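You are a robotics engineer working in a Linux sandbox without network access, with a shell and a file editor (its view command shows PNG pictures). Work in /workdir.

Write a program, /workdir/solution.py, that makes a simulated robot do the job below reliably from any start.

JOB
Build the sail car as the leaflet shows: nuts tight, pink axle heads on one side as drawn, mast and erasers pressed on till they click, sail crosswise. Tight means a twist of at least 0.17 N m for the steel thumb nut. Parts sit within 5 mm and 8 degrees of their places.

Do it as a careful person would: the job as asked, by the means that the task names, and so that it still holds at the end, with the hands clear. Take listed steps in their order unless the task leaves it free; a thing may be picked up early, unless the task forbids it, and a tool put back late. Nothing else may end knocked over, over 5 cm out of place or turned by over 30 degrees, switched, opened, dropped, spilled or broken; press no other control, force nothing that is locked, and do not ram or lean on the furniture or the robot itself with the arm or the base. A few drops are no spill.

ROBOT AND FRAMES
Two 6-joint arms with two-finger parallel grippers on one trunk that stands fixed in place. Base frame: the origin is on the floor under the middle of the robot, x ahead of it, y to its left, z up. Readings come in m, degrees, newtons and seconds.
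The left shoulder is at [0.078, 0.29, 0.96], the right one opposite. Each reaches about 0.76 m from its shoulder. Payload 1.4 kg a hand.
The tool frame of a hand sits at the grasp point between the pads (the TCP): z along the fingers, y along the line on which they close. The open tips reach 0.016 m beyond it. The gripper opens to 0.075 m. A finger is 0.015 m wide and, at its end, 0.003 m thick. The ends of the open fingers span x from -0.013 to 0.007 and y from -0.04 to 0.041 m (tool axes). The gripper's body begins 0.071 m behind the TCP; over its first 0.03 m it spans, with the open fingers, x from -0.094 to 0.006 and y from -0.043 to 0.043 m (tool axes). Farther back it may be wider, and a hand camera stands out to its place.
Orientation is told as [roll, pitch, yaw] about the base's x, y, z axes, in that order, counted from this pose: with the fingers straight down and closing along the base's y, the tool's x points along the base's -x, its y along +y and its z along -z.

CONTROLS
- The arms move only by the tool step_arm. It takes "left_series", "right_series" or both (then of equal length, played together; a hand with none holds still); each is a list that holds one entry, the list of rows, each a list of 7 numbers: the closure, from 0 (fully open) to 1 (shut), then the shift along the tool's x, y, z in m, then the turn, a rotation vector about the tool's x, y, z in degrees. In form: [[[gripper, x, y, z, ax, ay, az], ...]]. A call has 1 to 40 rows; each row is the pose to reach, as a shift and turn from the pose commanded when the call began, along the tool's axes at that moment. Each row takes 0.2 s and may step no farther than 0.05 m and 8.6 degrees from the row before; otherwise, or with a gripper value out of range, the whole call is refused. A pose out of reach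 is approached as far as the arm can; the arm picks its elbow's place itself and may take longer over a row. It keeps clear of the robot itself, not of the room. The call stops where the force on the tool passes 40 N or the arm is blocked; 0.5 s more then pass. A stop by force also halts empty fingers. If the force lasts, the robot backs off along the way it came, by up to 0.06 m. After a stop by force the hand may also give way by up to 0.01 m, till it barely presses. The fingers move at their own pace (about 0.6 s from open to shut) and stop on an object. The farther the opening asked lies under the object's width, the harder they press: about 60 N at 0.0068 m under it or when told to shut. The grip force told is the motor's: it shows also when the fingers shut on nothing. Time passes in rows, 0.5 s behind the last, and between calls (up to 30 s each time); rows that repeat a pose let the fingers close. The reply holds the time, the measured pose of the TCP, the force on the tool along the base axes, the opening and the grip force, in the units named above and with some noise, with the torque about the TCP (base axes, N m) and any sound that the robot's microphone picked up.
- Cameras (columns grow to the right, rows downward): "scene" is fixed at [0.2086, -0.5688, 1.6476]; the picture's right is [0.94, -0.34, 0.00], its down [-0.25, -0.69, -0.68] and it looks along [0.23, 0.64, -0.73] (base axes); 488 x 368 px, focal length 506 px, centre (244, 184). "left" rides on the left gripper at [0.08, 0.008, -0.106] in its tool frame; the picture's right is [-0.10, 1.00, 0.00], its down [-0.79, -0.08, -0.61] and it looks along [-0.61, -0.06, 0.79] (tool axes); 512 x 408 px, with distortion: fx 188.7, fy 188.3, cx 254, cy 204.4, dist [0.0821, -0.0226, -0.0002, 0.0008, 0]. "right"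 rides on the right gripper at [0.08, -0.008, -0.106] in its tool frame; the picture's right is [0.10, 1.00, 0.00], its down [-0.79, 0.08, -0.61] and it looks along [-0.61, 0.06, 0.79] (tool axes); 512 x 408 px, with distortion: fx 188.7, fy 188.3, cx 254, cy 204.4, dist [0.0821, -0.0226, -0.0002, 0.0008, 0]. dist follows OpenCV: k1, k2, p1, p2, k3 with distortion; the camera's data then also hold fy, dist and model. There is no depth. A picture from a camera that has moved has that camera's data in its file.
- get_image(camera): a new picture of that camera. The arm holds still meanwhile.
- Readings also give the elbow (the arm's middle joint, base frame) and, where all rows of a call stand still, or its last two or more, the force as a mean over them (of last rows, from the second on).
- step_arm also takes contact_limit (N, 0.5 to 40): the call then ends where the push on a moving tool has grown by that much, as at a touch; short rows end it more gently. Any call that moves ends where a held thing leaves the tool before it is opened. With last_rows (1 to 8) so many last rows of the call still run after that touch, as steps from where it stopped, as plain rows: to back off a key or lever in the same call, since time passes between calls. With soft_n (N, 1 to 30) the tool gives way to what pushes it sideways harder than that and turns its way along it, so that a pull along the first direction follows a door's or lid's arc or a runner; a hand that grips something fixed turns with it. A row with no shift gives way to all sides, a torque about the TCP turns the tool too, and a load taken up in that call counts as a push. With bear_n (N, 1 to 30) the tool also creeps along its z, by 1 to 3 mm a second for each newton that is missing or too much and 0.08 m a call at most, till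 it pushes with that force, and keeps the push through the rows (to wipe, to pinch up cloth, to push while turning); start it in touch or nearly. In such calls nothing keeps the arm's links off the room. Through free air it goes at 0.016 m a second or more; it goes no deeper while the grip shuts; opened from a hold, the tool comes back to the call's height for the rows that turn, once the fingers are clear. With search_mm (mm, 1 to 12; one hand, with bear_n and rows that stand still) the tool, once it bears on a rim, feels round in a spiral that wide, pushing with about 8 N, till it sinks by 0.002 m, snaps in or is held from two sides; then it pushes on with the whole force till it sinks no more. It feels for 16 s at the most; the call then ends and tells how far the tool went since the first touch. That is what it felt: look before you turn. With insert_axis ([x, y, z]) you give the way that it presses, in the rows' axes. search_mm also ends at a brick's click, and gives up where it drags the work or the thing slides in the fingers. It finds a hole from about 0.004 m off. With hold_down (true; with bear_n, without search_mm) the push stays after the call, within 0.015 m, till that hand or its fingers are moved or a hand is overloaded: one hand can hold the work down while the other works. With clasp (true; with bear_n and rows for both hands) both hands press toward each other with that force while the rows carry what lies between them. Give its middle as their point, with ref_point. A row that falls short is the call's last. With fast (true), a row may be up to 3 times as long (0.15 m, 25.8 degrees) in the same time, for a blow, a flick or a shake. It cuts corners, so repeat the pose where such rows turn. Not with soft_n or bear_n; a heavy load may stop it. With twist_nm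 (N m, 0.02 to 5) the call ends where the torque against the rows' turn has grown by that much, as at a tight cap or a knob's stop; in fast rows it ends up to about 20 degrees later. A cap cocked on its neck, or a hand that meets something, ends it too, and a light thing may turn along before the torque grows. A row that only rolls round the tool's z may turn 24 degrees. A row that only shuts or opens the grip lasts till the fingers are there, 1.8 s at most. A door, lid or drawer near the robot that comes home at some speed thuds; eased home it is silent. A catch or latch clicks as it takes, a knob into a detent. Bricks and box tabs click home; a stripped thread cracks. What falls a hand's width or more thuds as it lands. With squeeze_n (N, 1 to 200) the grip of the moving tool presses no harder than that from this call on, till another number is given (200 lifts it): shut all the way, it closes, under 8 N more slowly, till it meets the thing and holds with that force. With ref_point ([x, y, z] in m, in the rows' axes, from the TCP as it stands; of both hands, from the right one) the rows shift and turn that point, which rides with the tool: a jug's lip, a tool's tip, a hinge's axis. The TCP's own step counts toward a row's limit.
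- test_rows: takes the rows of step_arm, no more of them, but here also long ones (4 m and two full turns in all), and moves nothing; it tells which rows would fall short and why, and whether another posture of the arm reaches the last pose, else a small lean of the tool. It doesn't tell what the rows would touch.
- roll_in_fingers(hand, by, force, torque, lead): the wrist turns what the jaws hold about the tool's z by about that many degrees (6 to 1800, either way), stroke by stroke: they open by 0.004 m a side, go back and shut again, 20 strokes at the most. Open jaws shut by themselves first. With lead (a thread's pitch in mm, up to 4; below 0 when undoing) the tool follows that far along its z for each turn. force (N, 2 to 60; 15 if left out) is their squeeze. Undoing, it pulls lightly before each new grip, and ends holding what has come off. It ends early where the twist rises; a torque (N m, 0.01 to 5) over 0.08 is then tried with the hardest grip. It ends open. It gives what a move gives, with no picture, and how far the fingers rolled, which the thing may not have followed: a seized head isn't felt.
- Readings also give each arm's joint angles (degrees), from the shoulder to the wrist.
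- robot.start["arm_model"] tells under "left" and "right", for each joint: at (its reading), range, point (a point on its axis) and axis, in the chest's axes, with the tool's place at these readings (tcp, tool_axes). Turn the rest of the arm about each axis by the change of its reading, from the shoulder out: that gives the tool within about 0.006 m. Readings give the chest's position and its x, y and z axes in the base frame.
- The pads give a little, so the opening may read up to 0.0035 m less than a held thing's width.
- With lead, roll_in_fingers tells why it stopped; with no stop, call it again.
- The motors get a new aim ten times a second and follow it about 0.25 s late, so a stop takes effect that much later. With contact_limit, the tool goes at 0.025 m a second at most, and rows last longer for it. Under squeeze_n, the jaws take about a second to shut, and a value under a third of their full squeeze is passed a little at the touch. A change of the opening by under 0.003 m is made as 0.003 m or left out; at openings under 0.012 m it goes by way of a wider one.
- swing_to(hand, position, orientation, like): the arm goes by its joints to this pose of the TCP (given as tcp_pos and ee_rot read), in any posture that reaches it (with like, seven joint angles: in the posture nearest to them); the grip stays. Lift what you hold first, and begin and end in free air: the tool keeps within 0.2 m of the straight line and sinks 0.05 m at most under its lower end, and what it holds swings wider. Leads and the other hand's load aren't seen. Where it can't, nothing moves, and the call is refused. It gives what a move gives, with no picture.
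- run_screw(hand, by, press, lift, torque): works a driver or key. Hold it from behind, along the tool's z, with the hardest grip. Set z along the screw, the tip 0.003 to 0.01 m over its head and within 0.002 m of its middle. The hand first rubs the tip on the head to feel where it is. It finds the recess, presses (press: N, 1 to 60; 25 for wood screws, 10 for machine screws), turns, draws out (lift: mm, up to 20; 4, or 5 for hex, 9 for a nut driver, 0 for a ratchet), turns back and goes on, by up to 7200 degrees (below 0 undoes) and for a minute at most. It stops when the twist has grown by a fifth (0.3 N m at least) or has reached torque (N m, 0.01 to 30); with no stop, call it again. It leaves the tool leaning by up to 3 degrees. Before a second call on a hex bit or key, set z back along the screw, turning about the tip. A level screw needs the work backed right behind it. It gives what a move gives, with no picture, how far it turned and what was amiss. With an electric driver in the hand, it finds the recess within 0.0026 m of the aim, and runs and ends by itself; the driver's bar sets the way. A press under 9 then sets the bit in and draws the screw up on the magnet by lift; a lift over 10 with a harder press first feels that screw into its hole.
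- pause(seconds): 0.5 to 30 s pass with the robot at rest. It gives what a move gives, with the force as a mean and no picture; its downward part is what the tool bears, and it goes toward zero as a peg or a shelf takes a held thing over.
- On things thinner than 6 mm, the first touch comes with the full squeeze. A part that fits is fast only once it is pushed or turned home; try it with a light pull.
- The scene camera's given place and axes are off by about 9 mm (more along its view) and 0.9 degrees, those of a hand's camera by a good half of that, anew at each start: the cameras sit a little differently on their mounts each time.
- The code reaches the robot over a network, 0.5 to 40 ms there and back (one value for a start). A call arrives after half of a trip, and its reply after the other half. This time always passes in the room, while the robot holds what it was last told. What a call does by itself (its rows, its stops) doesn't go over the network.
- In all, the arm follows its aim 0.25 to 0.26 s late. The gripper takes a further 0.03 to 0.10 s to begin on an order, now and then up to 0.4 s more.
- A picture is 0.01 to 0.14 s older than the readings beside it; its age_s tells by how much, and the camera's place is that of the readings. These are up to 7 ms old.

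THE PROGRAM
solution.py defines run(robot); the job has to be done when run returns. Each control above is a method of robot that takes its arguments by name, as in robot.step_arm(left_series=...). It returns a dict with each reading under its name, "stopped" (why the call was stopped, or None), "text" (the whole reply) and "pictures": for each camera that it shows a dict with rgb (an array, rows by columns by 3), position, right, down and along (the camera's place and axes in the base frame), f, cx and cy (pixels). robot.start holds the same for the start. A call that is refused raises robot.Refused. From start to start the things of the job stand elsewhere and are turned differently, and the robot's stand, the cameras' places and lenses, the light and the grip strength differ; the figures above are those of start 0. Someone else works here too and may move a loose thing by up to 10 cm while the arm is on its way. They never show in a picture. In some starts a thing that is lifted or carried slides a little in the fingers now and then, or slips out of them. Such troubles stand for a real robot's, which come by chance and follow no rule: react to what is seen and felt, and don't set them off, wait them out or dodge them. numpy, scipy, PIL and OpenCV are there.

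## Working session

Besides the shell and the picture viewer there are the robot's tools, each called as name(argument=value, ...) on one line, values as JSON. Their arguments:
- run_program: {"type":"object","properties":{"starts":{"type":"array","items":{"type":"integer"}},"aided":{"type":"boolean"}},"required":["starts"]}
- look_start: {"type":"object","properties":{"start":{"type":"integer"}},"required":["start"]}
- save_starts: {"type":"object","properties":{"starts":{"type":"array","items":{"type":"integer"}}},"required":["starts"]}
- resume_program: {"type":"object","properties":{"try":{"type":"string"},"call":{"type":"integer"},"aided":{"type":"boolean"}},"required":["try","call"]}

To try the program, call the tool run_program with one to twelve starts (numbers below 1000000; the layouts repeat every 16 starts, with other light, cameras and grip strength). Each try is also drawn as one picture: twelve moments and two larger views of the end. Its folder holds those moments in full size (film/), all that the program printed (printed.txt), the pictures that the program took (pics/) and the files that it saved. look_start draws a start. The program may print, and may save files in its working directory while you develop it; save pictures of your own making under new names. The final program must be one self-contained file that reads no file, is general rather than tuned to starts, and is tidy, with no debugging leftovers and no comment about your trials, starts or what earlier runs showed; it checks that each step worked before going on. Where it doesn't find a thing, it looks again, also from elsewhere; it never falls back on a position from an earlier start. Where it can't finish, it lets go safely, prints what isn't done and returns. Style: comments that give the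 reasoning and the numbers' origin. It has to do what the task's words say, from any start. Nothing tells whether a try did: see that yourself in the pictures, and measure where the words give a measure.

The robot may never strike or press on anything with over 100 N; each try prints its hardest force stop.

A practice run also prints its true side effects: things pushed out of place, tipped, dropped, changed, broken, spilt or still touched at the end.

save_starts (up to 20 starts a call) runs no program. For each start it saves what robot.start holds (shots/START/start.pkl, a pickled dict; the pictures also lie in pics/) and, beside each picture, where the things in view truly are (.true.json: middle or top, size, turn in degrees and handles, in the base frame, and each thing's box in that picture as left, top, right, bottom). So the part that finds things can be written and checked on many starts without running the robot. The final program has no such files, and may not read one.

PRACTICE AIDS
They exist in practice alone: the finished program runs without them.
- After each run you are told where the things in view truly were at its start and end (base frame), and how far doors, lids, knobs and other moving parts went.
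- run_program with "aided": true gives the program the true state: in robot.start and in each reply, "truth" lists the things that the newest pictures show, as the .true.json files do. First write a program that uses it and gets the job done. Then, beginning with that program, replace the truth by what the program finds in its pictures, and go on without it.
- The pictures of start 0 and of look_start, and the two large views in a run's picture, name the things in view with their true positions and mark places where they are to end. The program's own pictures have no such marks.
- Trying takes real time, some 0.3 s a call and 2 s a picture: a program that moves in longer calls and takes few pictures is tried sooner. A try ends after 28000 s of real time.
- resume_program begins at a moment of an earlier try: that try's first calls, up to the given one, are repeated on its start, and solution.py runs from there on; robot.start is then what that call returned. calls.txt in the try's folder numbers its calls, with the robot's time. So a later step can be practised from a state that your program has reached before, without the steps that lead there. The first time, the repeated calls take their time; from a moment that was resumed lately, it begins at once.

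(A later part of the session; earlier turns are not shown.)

```bash
cd /workdir && cat src/e_arm.py src/f_move.py
```

```text
# ---------------------------------------------------------------------------------------------
# An arm: where its hand truly is, and how it has to be told to get somewhere.
# ---------------------------------------------------------------------------------------------

STIFFNESS = np.array([80.0, 80, 80, 10, 10, 10])        # N m a radian that a joint trails its aim
FRICTION = np.array([0.17, 0.3, 0.17, 0.27, 0.27, 0.24])    # degrees that a moving joint trails for friction
PARKED = np.array([0.0, 0, 100, 75, 90, 0])             # folded up in front of its shoulder, clear of the kit


class Trouble(Exception):
    """Something has gone otherwise than planned."""


class Flaws:
    """
    The readings miss the hand by some mm and degrees. Nearly all of that comes from the joints' zeros, their
    sag under the arm's weight, the board's place and the camera's mount. These 24 numbers are fitted to the
    places that the camera has found for the hand. What is left over is passed on to postures near by.
    """
    PRIOR = np.r_[[2.5] * 6, 0.01, 0.2, 0.3, 0.8, 0.8, 0.5, 20, 20, 4, 0.3, 0.3, 2, 0.5, 0.5, 0.5, 0.2, 0.2, 0.2] ** 2
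    NEAR, ANEW = spread(0.7, 0.7, 0.7, 0.12, 0.12, 0.12), spread(0.25, 0.25, 0.25, 0.05, 0.05, 0.05)

    def __init__(self, side, chest):
        self.side, self.chest, self.x, self.fixes = side, chest, np.zeros(24), []
        self.postures, self.weights = np.zeros((0, 6)), np.zeros((0, 6))
        self.slopes, self.inverse = np.zeros((0, 24)), np.zeros((0, 0))

    @property
    def base(self):
        """The chest's pose in the board's frame."""
        return nudge(self.x[12:18]) @ self.chest

    def weight(self, q):
        """The torques, in N m, of about a kilogram each at the elbow, the wrist and the gripper."""
        points, axes, T = chain(q, self.side)
        levers = np.array([points[2], points[3], apply(T, (-40, 0, -130))])[:, None] - points
        return -0.00981 * (np.cross(axes, levers)[..., 2] * (np.arange(6) < [[2], [3], [6]])).sum(0)

    def bent(self, q):
        return q + self.x[:6] + self.x[6:12] * self.weight(q)

    def likeness(self, q):
        return np.exp(-0.5 * (((q - self.postures) / [15, 15, 20, 25, 25, 40]) ** 2).sum(1))

    def tip(self, q):
        return nudge(self.x[18:] + self.NEAR @ (self.likeness(q) @ self.weights))

    def pose(self, q):
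        """The tool's true pose at these readings."""
        return self.base @ chain(self.bent(q), self.side)[2] @ self.tip(q)

    def joints(self, T):
        """The readings at which the tool truly has this pose."""
        q = solve_joints(inv(self.base) @ T, self.side)[0]
        for _ in range(2):
            q = q + solve_joints(inv(self.base) @ T @ inv(self.tip(q)), self.side)[0] - self.bent(q)
        return q

    def many_joints(self, T):
        """The same, roughly, for many poses; and the reach that is left to the arm as it is told."""
        q, spare = solve_joints(inv(self.base) @ T, self.side)
        typical = np.array([0.0, 40, 80, 40, 90, 0])
        q = q + typical - self.bent(typical)
        told = (UPPER + FORE) * (1 - np.cos(np.radians(np.maximum(q[..., 2] - BEND, 0)) / 2))
        return q, np.minimum(spare, told)

    def slope(self, q):
        """The tool's pose without the part passed on, and how it goes with each of the 24 numbers."""
        bent = self.bent(q)
        flange = chain(bent, self.side)[2]
        T = self.base @ flange @ nudge(self.x[18:])
        J = block_diag(flange[:3, :3].T, flange[:3, :3].T) @ jacobian(bent, self.side)
        board = block_diag(T[:3, :3].T, T[:3, :3].T)
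        board[:3, 3:] = T[:3, :3].T @ np.radians(np.cross(np.eye(3), T[:3, 3])).T
        return T, np.c_[J, J * self.weight(q), board, np.eye(6)]

    def learn(self, q, T, doubt):
        self.fixes = self.fixes[-44:] + [(q, T, doubt)]
        self.postures = np.array([fix[0] for fix in self.fixes])
        rest = np.kron([self.likeness(q) for q in self.postures], self.NEAR)
        rest += block_diag(*[fix[2] + self.ANEW for fix in self.fixes])
        for _ in range(3 if len(self.fixes) < 4 else 1):
            poses, slopes = zip(*[self.slope(q) for q in self.postures])
            self.slopes = np.vstack(slopes)
            misses = np.concatenate([offset(T, fix[1]) for T, fix in zip(poses, self.fixes)])
            self.inverse = np.linalg.inv(self.slopes * self.PRIOR @ self.slopes.T + rest)
            weights = self.inverse @ (misses + self.slopes @ self.x)
            self.x, self.weights = self.PRIOR * (weights @ self.slopes), weights.reshape(-1, 6)

    def doubt(self, q):
        """The covariance of pose(q), in the tool's frame."""
        slope = self.slope(q)[1]
        shared = slope * self.PRIOR @ self.slopes.T + np.kron(self.likeness(q), self.NEAR)
        return slope * self.PRIOR @ slope.T + self.NEAR + self.ANEW - shared @ self.inverse @ shared.T


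class Arm:
    """q: the joints as read. aim: as last told. T: the tool's true pose. load, hold: a part, and its pose in the tool."""

    def __init__(self, name, start):
        self.name, self.side = name, 1 if name == 'left' else -1
        self.chest = pose(1000 * np.asarray(start['chest position']), np.array(start['chest axes']).T)
        self.flaws = Flaws(self.side, self.chest)
        self.palm, self.fingers = make_palm(self.side), [make_finger(-1), make_finger(1)]
        self.links = [make_link(FORE, 34), make_link(WRIST - 10, 36), make_link(0, 38)]
        self.hand = [self.palm] + self.fingers
        self.load = self.hold = None
        self.take(start)
        self.aim, self.droop, self.opening = self.q, np.zeros(6), FULL_GAP
        self.mount = inv(self.read) @ View(start['pictures'][name]).T

    def take(self, reply):
        R = Rotation.from_euler('xyz', reply[self.name + '_ee_rot'], degrees=True).as_matrix() @ DOWN
        self.read = pose(1000 * np.asarray(reply[self.name + '_tcp_pos']), R)
        self.q = solve_joints(inv(self.chest) @ self.read, self.side)[0]
        self.gap = 1000 * reply[self.name + '_finger_gap']
        self.refresh()

    def refresh(self):
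        self.T = self.flaws.pose(self.q)
        self.show()

    def show(self, q=None, T=None, gap=None):
        """Puts the arm's model, with its load, in a posture (by default the present one) and returns its things."""
        if q is None:
            q, T = self.q, self.T
        points, _, flange = chain(self.flaws.bent(q), self.side)
        base = self.flaws.base
        points, T = apply(base, points), base @ flange if T is None else T
        self.palm.T = T
        for finger, outward in zip(self.fingers, (-1, 1)):
            finger.T = T @ pose(outward * (self.gap if gap is None else gap) / 2 * Y)
        for link, a, b in zip(self.links, points[2:], points[3:]):
            link.T = along(a, b - a)
        if self.load:
            self.load.T = T @ self.hold
        return self.things

    @property
    def things(self):
        return self.hand + self.links + ([self.load] if self.load else [])

    def rows(self, aims):
        """step_arm's rows for a series of joint aims."""
        origin, closure = chain(self.aim, self.side)[2], float(np.clip(1 - self.opening / FULL_GAP, 0, 1))
        steps = [offset(origin, chain(q, self.side)[2]) for q in aims]
        return [[closure, *map(float, step[:3] / 1000), *map(float, step[3:])] for step in steps]

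    def paced(self, corners, pace=45.0, degrees=8.0):
        """Joint aims, a row apart, through the corners; a row goes `pace` mm or so many degrees at the most."""
        corners = np.array(corners)
        fine = np.vstack([corners[:1]] + [np.linspace(a, b, 2 + int(np.abs(b - a).max() / 3))[1:]
                                          for a, b in zip(corners, corners[1:])])
        poses = [chain(q, self.side)[2] for q in fine]
        steps = np.array([offset(A, B) for A, B in zip(poses, poses[1:])])
        lengths = np.maximum(np.linalg.norm(steps[:, :3], axis=1) / pace, np.linalg.norm(steps[:, 3:], axis=1) / degrees)
        way = np.r_[0, np.cumsum(lengths + 1e-9)]
        # A soft arm swings, so the speed builds up and dies down over two rows.
        for n in itertools.count(1):
            speed = np.minimum(1, np.minimum(np.arange(1, n + 1), np.arange(n, 0, -1)) / 2.5)
            if speed.sum() >= way[-1]:
                at = np.cumsum(speed) / speed.sum() * way[-1]
                return list(np.array([np.interp(at, way, column) for column in fine.T]).T)

    def strain(self, q, force, at):
        """By how many degrees the joints' aims must lead, for a point `at` of the tool to push with this force."""
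        J = jacobian(self.flaws.bent(q), self.side, at)[:3]
        return np.degrees(np.degrees(J.T @ (self.flaws.base[:3, :3].T @ force)) / 1000 / STIFFNESS)

    def unease(self, T):
        """For many tool poses: how awkward each is (infinite out of reach), and the joints."""
        q, spare = self.flaws.many_joints(T)
        margin = np.minimum(q - LOWEST, HIGHEST - q).min(-1)
        cost = (np.maximum(45 - spare, 0) / 20) ** 2 + (np.maximum(20 - margin, 0) / 10) ** 2
        cost += ((q[..., 4] - 90) / 70) ** 2 + (q[..., 5] / 150) ** 2
        # A nearly straight arm sticks: it needs 10 mm to spare, which bends the elbow by 22 degrees.
        return np.where((spare > 10) & (margin > 4), cost, np.inf), q

    def calibrate(self, views):
        """Finds the camera's place on the hand from the outline of the open fingers."""
        points, runs = [], []
        for finger, corners in OUTLINE:
            corners = (np.array(corners) + finger * FULL_GAP / 2 * Y) * [1, self.side, 1]
            for a, b in zip(corners, corners[1:]):
                for share in np.linspace(0.08, 0.92, 4 + int(np.linalg.norm(b - a) / 2)):
                    points.append(a + share * (b - a))
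                    runs.append(unit(b - a))
        points, runs = apply(inv(self.mount), points), np.array(runs) @ self.mount[:3, :3]
        run = views[0].pixels(points + 0.1 * runs) - views[0].pixels(points)
        dark_to_light = np.tile(weigh(np.full(3, 0.9)), (len(points), 1))
        sets = [Edges(view, points, self.side * unit(run[:, ::-1] * [-1, 1]), dark_to_light, np.ones(len(points)))
                for view in views]
        doubt = spread(3.5, 3.5, 5.5, 0.35, 0.35, 0.35)     # as the task gives it: 5 mm and half a degree
        start = guess(sets, lambda shifts, turns: [v.pixels((points - shifts[:, None]) @ turns) for v in views], doubt)
        x, _, hits = settle(lambda x: [v.pixels(apply(inv(nudge(x)), points)) for v in views], sets,
                            np.linalg.inv(doubt), (4, 3, 2, 1.5), start)
        if hits.mean() > 0.6:
            self.mount = self.mount @ nudge(x)
        return hits.mean() > 0.6


# ---------------------------------------------------------------------------------------------
# Moving among the things.
# ---------------------------------------------------------------------------------------------

class Moving:
    """The two arms, the things on the table, and the ways to move the one among the other."""

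    def __init__(self, robot):
        self.robot, self.heard = robot, ''
        self.left, self.right = self.arms = Arm('left', robot.start), Arm('right', robot.start)
        self.board, self.table, self.chassis = make_board(), make_table(), make_chassis()
        self.deck, self.mast, self.sail = make_deck(), make_mast(), make_sail()
        self.nuts = [make_nut(), make_nut()]
        self.wheels = [make_wheel(x, y) for x, y in WHEEL_STORES]
        self.axles = [make_axle(x) for x in AXLE_STORES]
        self.hubs = [make_eraser('hub eraser', WHITE, along((x, y + 18.2, 8.3), -Y)) for x, y in HUB_STORES]
        self.cap = make_eraser('mast eraser', ORANGE, None)
        self.parts = [self.deck, *self.nuts, *self.wheels, *self.axles, *self.hubs, self.mast, self.sail, self.cap]

    def other(self, arm):
        return self.right if arm is self.left else self.left

    def standing(self, but=()):
        """The things whose places are known and that no hand holds."""
        loads = [arm.load for arm in self.arms]
        things = [self.board, self.table, self.chassis] + [p for p in self.parts if p.known and p not in loads]
        return [thing for thing in things if thing not in but]

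    def call(self, control, **arguments):
        reply = getattr(self.robot, control)(**arguments)
        for arm in self.arms:
            arm.take(reply)
        self.heard += ' '.join(line for line in reply['text'].splitlines() if 'sound' in line or 'heard' in line)
        return reply

    def anchor(self, arm):
        """Rows count from the pose last told, which no reading gives; swing_to tells the arm a known one."""
        aim = arm.q
        rot = Rotation.from_matrix(arm.read[:3, :3] @ DOWN).as_euler('xyz', degrees=True)
        try:
            self.call('swing_to', hand=arm.name, position=list(arm.read[:3, 3] / 1000), orientation=list(rot))
        except self.robot.Refused:
            pass
        arm.aim = aim

    def send(self, series, **options):
        """Plays each arm's joint aims, a row each."""
        limit = 3 if options.get('fast') else 1
        for arm, aims in series.items():
            series[arm] = []
            for a, b in zip([arm.aim] + aims, aims):
                step = offset(chain(a, arm.side)[2], chain(b, arm.side)[2])
                n = 1 + int(max(np.linalg.norm(step[:3]) / 48, np.linalg.norm(step[3:]) / 8.3) / limit)
                series[arm] += list(np.linspace(a, b, n + (n > 1) + 1)[1:])
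        length = max(map(len, series.values()))
        for first in range(0, length, 40):
            part = {arm: (aims + aims[-1:] * length)[first:min(first + 40, length)] for arm, aims in series.items()}
            reply = self.call('step_arm', **{arm.name + '_series': [arm.rows(aims)] for arm, aims in part.items()}, **options)
            for arm, aims in part.items():
                arm.aim = arm.q if reply['stopped'] else aims[-1]
            if reply['stopped']:
                raise Trouble(reply['stopped'])

    def grip(self, arm, opening, squeeze=None):
        arm.opening = opening
        self.send({arm: [arm.aim]}, **({'squeeze_n': float(squeeze)} if squeeze else {}))

    def follow(self, arm, corners, pace, free=True, **options):
        """Takes the joints through these readings. Each aim leads by the joint's friction and droop."""
        leads = [FRICTION * np.clip((b - a) / 0.2, -1, 1) for a, b in zip([arm.q] + corners, corners)]
        aims = [q + lead + arm.droop for q, lead in zip(corners, leads)]
        self.send({arm: arm.paced([arm.aim] + aims, pace, 24 if options.get('fast') else min(8, pace / 3))}, **options)
        if free:
            arm.droop = arm.droop + 0.3 * np.clip(corners[-1] - arm.q, -1, 1)

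    def glide(self, arm, T, pace=14.0, free=True):
        """Moves the tool in a straight line. free: nothing is going to be touched."""
        step = offset(arm.T, T)
        n = 1 + int(np.linalg.norm(step[:3]) / 25 + np.linalg.norm(step[3:]) / 8)
        self.follow(arm, [arm.flaws.joints(between(arm.T, T, (i + 1) / n)) for i in range(n)], pace, free)

    def home_in(self, arm, T, at, tolerance, slack=None, tries=5):
        """
        The joints stick and slip, so a move ends a mm or two off. This corrects the aims till the tool's point
        `at` is within the tolerance of where pose T has it; along the direction `slack` it may be 2.5 times that.
        """
        care = np.eye(3) if slack is None else np.eye(3) - 0.6 * np.outer(slack, slack)
        for left in range(tries, -1, -1):
            miss, tilt = care @ (apply(T, at) - apply(arm.T, at)), turn_of(T @ inv(arm.T))
            if np.linalg.norm(miss) < tolerance and np.linalg.norm(tilt) < 1.5 or not left:
                return np.linalg.norm(miss) < tolerance
            R = arm.flaws.base[:3, :3]
            J = block_diag(care @ R, 0.7 * R) @ jacobian(arm.flaws.bent(arm.q), arm.side, at)
            step = np.linalg.solve(J.T @ J + 0.5 * np.eye(6), J.T @ np.r_[miss, 0.7 * tilt])
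            bound = 2.5 * FRICTION + np.abs(step)
            self.send({arm: [arm.q + arm.droop + np.clip(arm.aim + 0.9 * step - arm.q - arm.droop, -bound, bound)]})

    def room(self, arm, q, within, but=(), alone=False):
        """How far the arm with its load would be from everything else at these joint readings."""
        things = self.standing(but) + ([] if alone else self.other(arm).things)
        gap = clearance(arm.show(q, None, max(arm.gap, arm.opening)), things, within)
        arm.show()
        return gap

    def passable(self, arm, a, b, ends, but):
        """Whether the joints' straight way from a to b is clear: by 18 mm, or less near the trip's tight ends."""
        length, share = np.abs(b - a) @ [9, 9, 8, 4.5, 4, 2.2] / 1.6 + 1e-6, 0.0      # about the mm that the hand goes
        while share < 1:
            q = a + share * (b - a)
            p = chain(q, arm.side)[2][:3, 3]
            need = min([18] + [gap + 0.12 * np.linalg.norm(p - end) for end, gap in ends])
            gap = self.room(arm, q, need + 30, but)
            if gap < need:
                return False
            share += max(8, gap - need / 2) / length
        return True

    def travel(self, arm, goal, but=(), then=None):
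        """Takes the arm round the things to a tool pose or to joint readings, and then straight on to `then`."""
        goal = arm.flaws.joints(goal) if goal.ndim == 2 else goal
        ends = [(chain(q, arm.side)[2][:3, 3], 0.6 * self.room(arm, q, 30, but) - 1.5) for q in (arm.q, goal)]
        # Leaning the upper arm back lifts the hand; bending the elbow with it draws the hand in as well.
        lifts = [np.array([0, -back, bend, -bend / 2, 0, 0]) for back, bend in ((0, 0), (4, 0), (10, 0), (20, 5), (25, 25))]
        ways = sorted(([arm.q + a, goal + b] for a in lifts for b in lifts),
                      key=lambda way: sum(np.abs(np.diff([arm.q] + way + [goal], axis=0)) @ [1, 1, 1, 0.5, 0.5, 0.5]))
        ways += [[arm.q + a, PARKED, goal + b] for a in lifts for b in lifts]
        known = {}
        for way in ways:
            corners = [arm.q] + way + [goal]
            for a, b in sorted(zip(corners, corners[1:]), key=lambda leg: np.abs(leg[0] - leg[1]).sum()):
                key = (*a, *b)
                if key not in known:
                    known[key] = (b > LOWEST).all() and (b < HIGHEST).all() and self.passable(arm, a, b, ends, but)
                if not known[key]:
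                    break
            else:
                corners = [b for a, b in zip(corners, corners[1:]) if np.abs(b - a).max() > 0] or [goal]
                return self.follow(arm, corners, 45)
        raise Trouble('no free way for the %s hand' % arm.name)

    def park(self, arm):
        if np.abs(arm.q - PARKED).max() > 5:
            self.travel(arm, PARKED)
```

```bash
cd /workdir && cat src/g_see.py dev/rec.py dev/dbg.py dev/e6.py
```

```text
# ---------------------------------------------------------------------------------------------
# Finding the board, the hands and the parts.
# ---------------------------------------------------------------------------------------------

# How far off a thing may be, in mm and degrees: standing on a level top, anywhere, and between the pads.
LEVEL, ANYHOW = spread(1.5, 1.5, 0.3, 0.5, 0.5, 3), spread(2, 2, 2, 5, 5, 5)
SNUG, SLIPPED = spread(1, 0.4, 1, 0.6, 2, 0.6), spread(5, 0.5, 5, 1.5, 12, 1.5)
CRADLED = spread(0.4, 0.4, 0.05, 0.05, 0.05, 0.3)
SEEN = 0.5      # a thing counts as seen where this share of its edges is found; chance gives up to 0.35


def hues(rgb):
    tones = tone(rgb)
    return (tones - tones.mean(-1, keepdims=True)).astype(np.float32)


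class Seeing(Moving):

    def shoot(self, arm):
        view = View(self.robot.get_image(camera=arm.name)['pictures'][arm.name])
        view.T = arm.T @ arm.mount
        return view

    def find_board(self, views):
        """Lays the pictures flat on the board's level and slides the kit's plan over them. Returns its pose."""
        cell = 5.0
        floor = np.dstack(np.broadcast_arrays(np.arange(100, 900, cell)[:, None], np.arange(-700, 800, cell), BOARD_HEIGHT))
        flat = np.zeros(floor.shape, np.float32)
        for view in views:
            px = view.project(floor)
            colours = hues(view.sample(px, view.rgb).clip(0, 255)) - np.median(hues(view.rgb[::4, ::4]), axis=(0, 1))
            flat += np.clip(colours, -0.3, 0.3) * view.inside(px)[..., None]
        xs, ys = np.arange(-250, 251, cell), np.arange(-450, 451, cell)
        eye, points = 5000 * Z, np.dstack(np.broadcast_arrays(xs[:, None], ys, 0.0)).reshape(-1, 3)
        plan = hues(render(self.standing(), eye, unit(points - eye))[1]).reshape(len(xs), len(ys), 3)
        near = ((np.abs(xs) < 185)[:, None] & (np.abs(ys) < 390))
        plan = (plan - plan[near].mean(0)) * near[..., None]
        best = (-np.inf,)
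        for yaw in range(-30, 31, 3):
            turned_plan = cv2.warpAffine(plan, cv2.getRotationMatrix2D((len(ys) // 2, len(xs) // 2), yaw, 1), plan.shape[1::-1])
            _, score, _, (j, i) = cv2.minMaxLoc(cv2.matchTemplate(flat, turned_plan, cv2.TM_CCORR))
            best = max(best, (score, i, j, yaw))
        _, i, j, yaw = best
        return pose(floor[i + len(xs) // 2, j + len(ys) // 2], spin(2, yaw))

    def survey(self):
        """Finds the board, each camera's mount and the first true place of each hand."""
        starts = {name: View(picture) for name, picture in self.robot.start['pictures'].items()}
        evidence = list(starts.values())
        for arm in self.arms:
            self.anchor(arm)
        for arm in self.arms:
            views, calibrated = [starts[arm.name]], False
            for x, y, distance in ((-40, 70, 300), (-20, 130, 340), (-60, 0, 380), (0, 200, 300)):
                if not self.left.flaws.fixes:
                    board = self.find_board(evidence)
                    for each in self.arms:
                        each.flaws.chest = inv(board) @ each.chest
                        each.refresh()
                self.watch(arm, [(x, arm.side * y, 0)], distance, room=60)
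                view = self.shoot(arm)
                views.append(view)
                evidence.append(copy.copy(view))
                evidence[-1].T = arm.read @ arm.mount
                calibrated = calibrated or arm.calibrate(views)
                view.T = arm.T @ arm.mount
                if calibrated and self.study({arm: view})[arm]:
                    break
            else:
                raise Trouble('the %s hand finds no kit board' % arm.name)

    def study(self, views, doubts=None, strained=False):
        """
        Fits the hands' views and the things in `doubts` (thing: covariance). A hand learns from its view unless
        it is `strained` by pressing. Tells for each arm and thing whether it was seen; if not, it stays as it was.
        """
        loose, riders, doubts = {}, {}, doubts or {}
        for arm, view in views.items():
            loose[view] = arm.T, 2 * arm.flaws.doubt(arm.q) + strained * spread(3, 3, 3, 1, 1, 1)
            riders.update({thing: view for thing in arm.hand + [arm.load] * bool(arm.load)})
        holders = {arm.load: arm for arm in self.arms}
        for thing, doubt in doubts.items():
            loose[thing] = holders[thing].T @ pose(10 * Z) if thing in holders else pose(thing.centre), doubt
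        things = self.standing(doubts) + [t for t in doubts if t not in holders] + self.left.things + self.right.things
        marks = [self.board, self.chassis] + [p for p in self.parts if p.stored and p not in doubts]
        fit = Fit(list(views.values()), things, marks + list(doubts), loose, riders)
        seen = {thing: fit.share([thing]) > SEEN for thing in doubts}
        seen.update({arm: fit.share(marks, view) > 0.4 for arm, view in views.items()})
        self.note(fit, views, marks, doubts)
        for thing in doubts:
            if not seen[thing]:
                thing.T = fit.homes[thing]
            elif thing in holders:
                holders[thing].hold = inv(holders[thing].palm.T) @ thing.T
        for arm, view in views.items():
            if seen[arm] and not strained:
                arm.flaws.learn(arm.q, view.T @ inv(arm.mount), fit.doubt(view))
        for arm in self.arms:
            arm.refresh()
        self.views = views
        return seen

    def note(self, *arguments):
        pass

    def look(self, arms, doubts=None, strained=False):
        return self.study({arm: self.shoot(arm) for arm in arms}, doubts, strained)

    def watch(self, arm, points, distance, across=None, room=22):
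        """
        Takes a hand to where its camera sees the points from about that distance: from high up, or, given
        directions `across`, as squarely across them as it can.
        """
        points = np.array(points, float)
        # The fingers fill the lower half of the picture, so the points are put into the upper one.
        sights = unit([(x, y, 1) for x in (-0.45, 0, 0.45) for y in (-0.65, -0.35)])
        turns = np.array([spin(2, yaw) @ spin(0, roll) @ spin(1, -pitch) @ DOWN for yaw in range(-150, 151, 15)
                          for pitch in range(-10, 71, 10) for roll in (-20, 0, 20)])
        poses = np.tile(np.eye(4), (len(turns), len(sights), 1, 1))
        lines = np.einsum('tij,sj->tsi', turns @ arm.mount[:3, :3], sights)
        poses[..., :3, :3] = turns[:, None]
        poses[..., :3, 3] = points.mean(0) - distance * lines - (turns @ arm.mount[:3, 3])[:, None]
        cost, q = arm.unease(poses)
        cost += np.abs(q - arm.q) @ [1, 1, 1, 0.5, 0.5, 0.5] / 100 + 2 * np.abs(sights[:, 0])
        cost += 3 * (1 + lines[..., 2]) if across is None else sum(8 * (lines @ unit(d)) ** 2 for d in across)
        cost += 30 * np.maximum(lines[..., 2] + 0.4, 0)       # looking down, it has the board in view as well
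        cost[poses[..., 2, 3] < room + TIP] = np.inf
        for i in np.argsort(cost, axis=None)[:400]:
            i = np.unravel_index(i, cost.shape)
            eye = (poses[i] @ arm.mount)[:3, 3]
            if cost[i] == np.inf:
                break
            if self.room(arm, q[i], room) < room:
                continue
            far = render(self.standing() + self.other(arm).things + arm.show(q[i], poses[i]), eye, unit(points - eye))[0]
            arm.show()
            if (far > np.linalg.norm(points - eye, axis=1) - 14).all():
                try:
                    return self.travel(arm, poses[i])
                except Trouble as trouble:
                    if 'no free way' not in str(trouble):
                        raise
        raise Trouble('no place from which the %s hand sees it' % arm.name)

import time, pickle, os, sys
np.set_printoptions(precision=2, suppress=True, linewidth=170)
LOG = []
class Rec:
    def __init__(s, robot): s.r = robot; s.start = robot.start; s.Refused = robot.Refused; LOG.append(('start', {}, robot.start))
    def __getattr__(s, n):
        f = getattr(s.r, n)
        def g(**k):
            o = f(**k); LOG.append((n, k, o)); return o
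        return g
def dump(): pickle.dump(LOG, open('log.pkl', 'wb'))

def _overlay(view, things, wanted, z=2, hand=()):
    im = cv2.resize(view.rgb.astype(np.uint8), None, fx=z, fy=z, interpolation=cv2.INTER_CUBIC)
    e = edges_of(view, things, wanted, 3)
    for p in view.project(e.points):
        q = np.rint((p+0.5)*z-0.5).astype(int); im[q[1], q[0]] = (255, 0, 0)
    return im
_N = [0]
def _note(self, fit, views, marks, doubts):
    _N[0] += 1; s = 'L%d #%d' % (_N[0], len(LOG)-1)
    for arm, v in views.items():
        s += ' %s %.2f n%d x%s' % (arm.name[0], fit.share(marks, v), sum(len(e) for e in fit.sets if e.view is v), np.round(fit.x[fit.block(v)], 1))
        if SAVE: cv2.imwrite('look%03d%s.jpg' % (_N[0], arm.name[0]), _overlay(v, fit.things, fit.wanted)[..., ::-1], [1, 90])
    for t in doubts: s += ' | %s %.2f x%s p%s' % (t.name, fit.share([t]), np.round(fit.x[fit.block(t)], 1), np.round(t.p, 1))
    print(s)
SAVE = True
Seeing.note = _note
def run(robot):
    robot = Rec(robot); out = []
    try:
        t = time.process_time(); c = Seeing(robot); c.survey(); print(inv(c.left.flaws.chest)[:3,3], time.process_time()-t)
        for arm in c.arms: print(arm.name, arm.mount[:3,3], arm.flaws.x)
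        for arm, p, d in ((c.right, (-110,-60,0), 220), (c.left, (-110,60,0), 220), (c.left, (60,80,0), 220), (c.right, (60,-80,0), 220)):
            if arm is c.left: c.park(c.right)
            else: c.park(c.left)
            c.watch(arm, [p], d); c.look([arm]); out.append((arm.name, c.views[arm], arm.T.copy()))
        print(time.process_time()-t)
    finally:
        dump(); pickle.dump([(n, v.T, T) for n, v, T in out], open('views.pkl', 'wb'))
```

run_program(starts=[0,13])

```text
start 0: the program ran to its end; ended at 25 s after 17 calls; force stops 0; side effects: none; picture: runs/008_start0/film.png
truly, at the start (base frame, m): yellow axle pencil middle [0.378, 0.335, 0.768], turned -13.0 degrees; blue car wheel middle [0.498, 0.285, 0.776], turned 0.0 degrees; blue car wheel middle [0.473, -0.095, 0.776], turned 0.0 degrees; yellow axle pencil middle [0.618, 0.335, 0.768], turned -13.0 degrees; blue car wheel middle [0.498, 0.365, 0.776], turned 0.0 degrees; blue car wheel middle [0.473, -0.175, 0.776], turned 0.0 degrees; green car deck middle [0.383, -0.16, 0.763], turned 0.0 degrees; striped card sail middle [0.618, -0.18, 0.788], turned -90.0 degrees; white hub eraser middle [0.548, -0.095, 0.759], turned 90.0 degrees; white hub eraser middle [0.548, -0.175, 0.759], turned 90.0 degrees; steel thumb nut middle [0.357, 0.118, 0.758], turned -87.0 degrees; steel thumb nut middle [0.339, 0.057, 0.752], turned 176.0 degrees; purple mast pencil middle [0.618, -0.075, 0.832], turned -90.0 degrees; orange mast eraser middle [0.483, 0.02, 0.759], turned 169.0 degrees; car chassis middle [0.515, 0.095, 0.784], turned -90.0 degrees; sail car kit board middle [0.498, 0.095, 0.759], turned -90.0 degrees
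truly, at the end (base frame, m): yellow axle pencil middle [0.378, 0.335, 0.768], turned -13.0 degrees; blue car wheel middle [0.498, 0.285, 0.776], turned 0.0 degrees; blue car wheel middle [0.473, -0.095, 0.776], turned 0.0 degrees; yellow axle pencil middle [0.618, 0.335, 0.768], turned -13.0 degrees; blue car wheel middle [0.498, 0.365, 0.776], turned 0.0 degrees; blue car wheel middle [0.473, -0.175, 0.776], turned 0.0 degrees; green car deck middle [0.383, -0.16, 0.763], turned 0.0 degrees; striped card sail middle [0.618, -0.18, 0.788], turned -90.0 degrees; white hub eraser middle [0.548, -0.095, 0.759], turned 90.0 degrees; white hub eraser middle [0.548, -0.175, 0.759], turned 90.0 degrees; steel thumb nut middle [0.357, 0.118, 0.758], turned -87.0 degrees; steel thumb nut middle [0.339, 0.057, 0.752], turned 176.0 degrees; purple mast pencil middle [0.618, -0.075, 0.832], turned -90.0 degrees; orange mast eraser middle [0.483, 0.02, 0.759], turned 169.0 degrees; car chassis middle [0.515, 0.095, 0.784], turned -90.0 degrees; sail car kit board middle [0.498, 0.095, 0.759], turned -90.0 degrees
L1 #4 l 0.83 n2564 x[-3.5  3.2  5.   1.5  2.6  1.8]
L2 #6 r 0.83 n2407 x[-5.1 -2.6 -0.4 -1.5  0.7  4. ]
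[ 505.04   94.8  -209.1 ] 1.440582746
left [ 76.64  10.67 -98.98] [ 0.07  0.24  0.15  1.46 -1.86 -0.69  0.    0.01  0.01  0.05  0.01 -0.   12.61  4.77  0.75 -0.01  0.05 -0.88 -0.01  0.   -0.01  0.01  0.02  0.  ]
right [  84.24  -11.04 -117.67] [-1.34  0.16 -0.04 -0.21 -2.45  2.32  0.    0.01 -0.   -0.01 -0.01 -0.    2.79 -2.03 -0.11  0.05  0.02 -0.51 -0.   -0.    0.   -0.02  0.01  0.02]
L3 #9 r 0.79 n3044 x[-0.2 -1.8  0.8  0.3 -0.1  0.2]
L4 #12 l 0.79 n2050 x[-2.1  3.5  0.4  0.  -0.1 -0.4]
L5 #14 l 0.73 n1768 x[ 1.6  0.1  0.5  0.1  0.1 -0.1]
L6 #17 r 0.85 n1826 x[ 0.2  0.8 -0.3 -0.3 -0.  -0.1]
2.799414472

start 13: the program ran to its end; ended at 23 s after 17 calls; force stops 0; side effects: none; picture: runs/008_start13/film.png
truly, at the start (base frame, m): yellow axle pencil middle [0.328, 0.335, 0.768], turned -13.0 degrees; blue car wheel middle [0.448, 0.285, 0.776], turned 0.0 degrees; blue car wheel middle [0.423, -0.095, 0.776], turned 0.0 degrees; yellow axle pencil middle [0.568, 0.335, 0.768], turned -13.0 degrees; blue car wheel middle [0.448, 0.365, 0.776], turned 0.0 degrees; blue car wheel middle [0.423, -0.175, 0.776], turned 0.0 degrees; green car deck middle [0.333, -0.16, 0.763], turned 0.0 degrees; striped card sail middle [0.568, -0.18, 0.788], turned -90.0 degrees; white hub eraser middle [0.498, -0.095, 0.759], turned 90.0 degrees; white hub eraser middle [0.498, -0.175, 0.759], turned 90.0 degrees; steel thumb nut middle [0.301, 0.022, 0.758], turned -169.0 degrees; steel thumb nut middle [0.267, 0.119, 0.747], turned -119.0 degrees; purple mast pencil middle [0.568, -0.075, 0.832], turned -90.0 degrees; orange mast eraser middle [0.611, 0.068, 0.754], turned 14.0 degrees; car chassis middle [0.465, 0.095, 0.784], turned -90.0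 degrees; sail car kit board middle [0.448, 0.095, 0.759], turned -90.0 degrees
truly, at the end (base frame, m): yellow axle pencil middle [0.328, 0.335, 0.768], turned -13.0 degrees; blue car wheel middle [0.448, 0.285, 0.776], turned 0.0 degrees; blue car wheel middle [0.423, -0.095, 0.776], turned 0.0 degrees; yellow axle pencil middle [0.568, 0.335, 0.768], turned -13.0 degrees; blue car wheel middle [0.448, 0.365, 0.776], turned 0.0 degrees; blue car wheel middle [0.423, -0.175, 0.776], turned 0.0 degrees; green car deck middle [0.333, -0.16, 0.763], turned 0.0 degrees; striped card sail middle [0.568, -0.18, 0.788], turned -90.0 degrees; white hub eraser middle [0.498, -0.095, 0.759], turned 90.0 degrees; white hub eraser middle [0.498, -0.175, 0.759], turned 90.0 degrees; steel thumb nut middle [0.301, 0.022, 0.758], turned -169.0 degrees; steel thumb nut middle [0.267, 0.119, 0.747], turned -119.0 degrees; purple mast pencil middle [0.568, -0.075, 0.832], turned -90.0 degrees; orange mast eraser middle [0.611, 0.068, 0.754], turned 14.0 degrees; car chassis middle [0.465, 0.095, 0.784], turned -90.0 degrees; sail car kit board middle [0.448, 0.095, 0.759], turned -90.0 degrees
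L1 #4 l 0.82 n2527 x[14.2 12.1 -1.6 -0.4  0.1  1.7]
L2 #6 r 0.84 n2443 x[20.2 15.3 -4.7 -2.8 -3.6  0.8]
[ 435.  105. -209.] 1.4160733049999998
left [  79.82    7.78 -112.76] [  0.27  -0.27   0.49   0.01   0.43  -0.96   0.    -0.01   0.04   0.    -0.     0.   -11.73  10.64  -0.26  -0.01  -0.02  -0.46   0.01   0.01   0.     0.    -0.01   0.01]
right [  73.53   -1.57 -102.57] [  0.78  -0.22  -0.28  -3.5    0.61   0.56   0.    -0.01  -0.02  -0.13   0.    -0.   -23.76   5.9   -1.8    0.05  -0.1   -1.54   0.02  -0.01   0.02  -0.02  -0.03   0.  ]
L3 #9 r 0.81 n2455 x[ 1.5 -0.2  0.3  0.2 -0.3 -0.2]
L4 #12 l 0.81 n1948 x[-1.7  1.   0.3 -0.2 -0.1 -0.1]
L5 #14 l 0.69 n1758 x[-1.7 -2.8  0.6  0.4 -0.1  0.3]
L6 #17 r 0.80 n1901 x[ 0.  -2.4  0.7 -0.   0.2  0. ]
2.754783952
```

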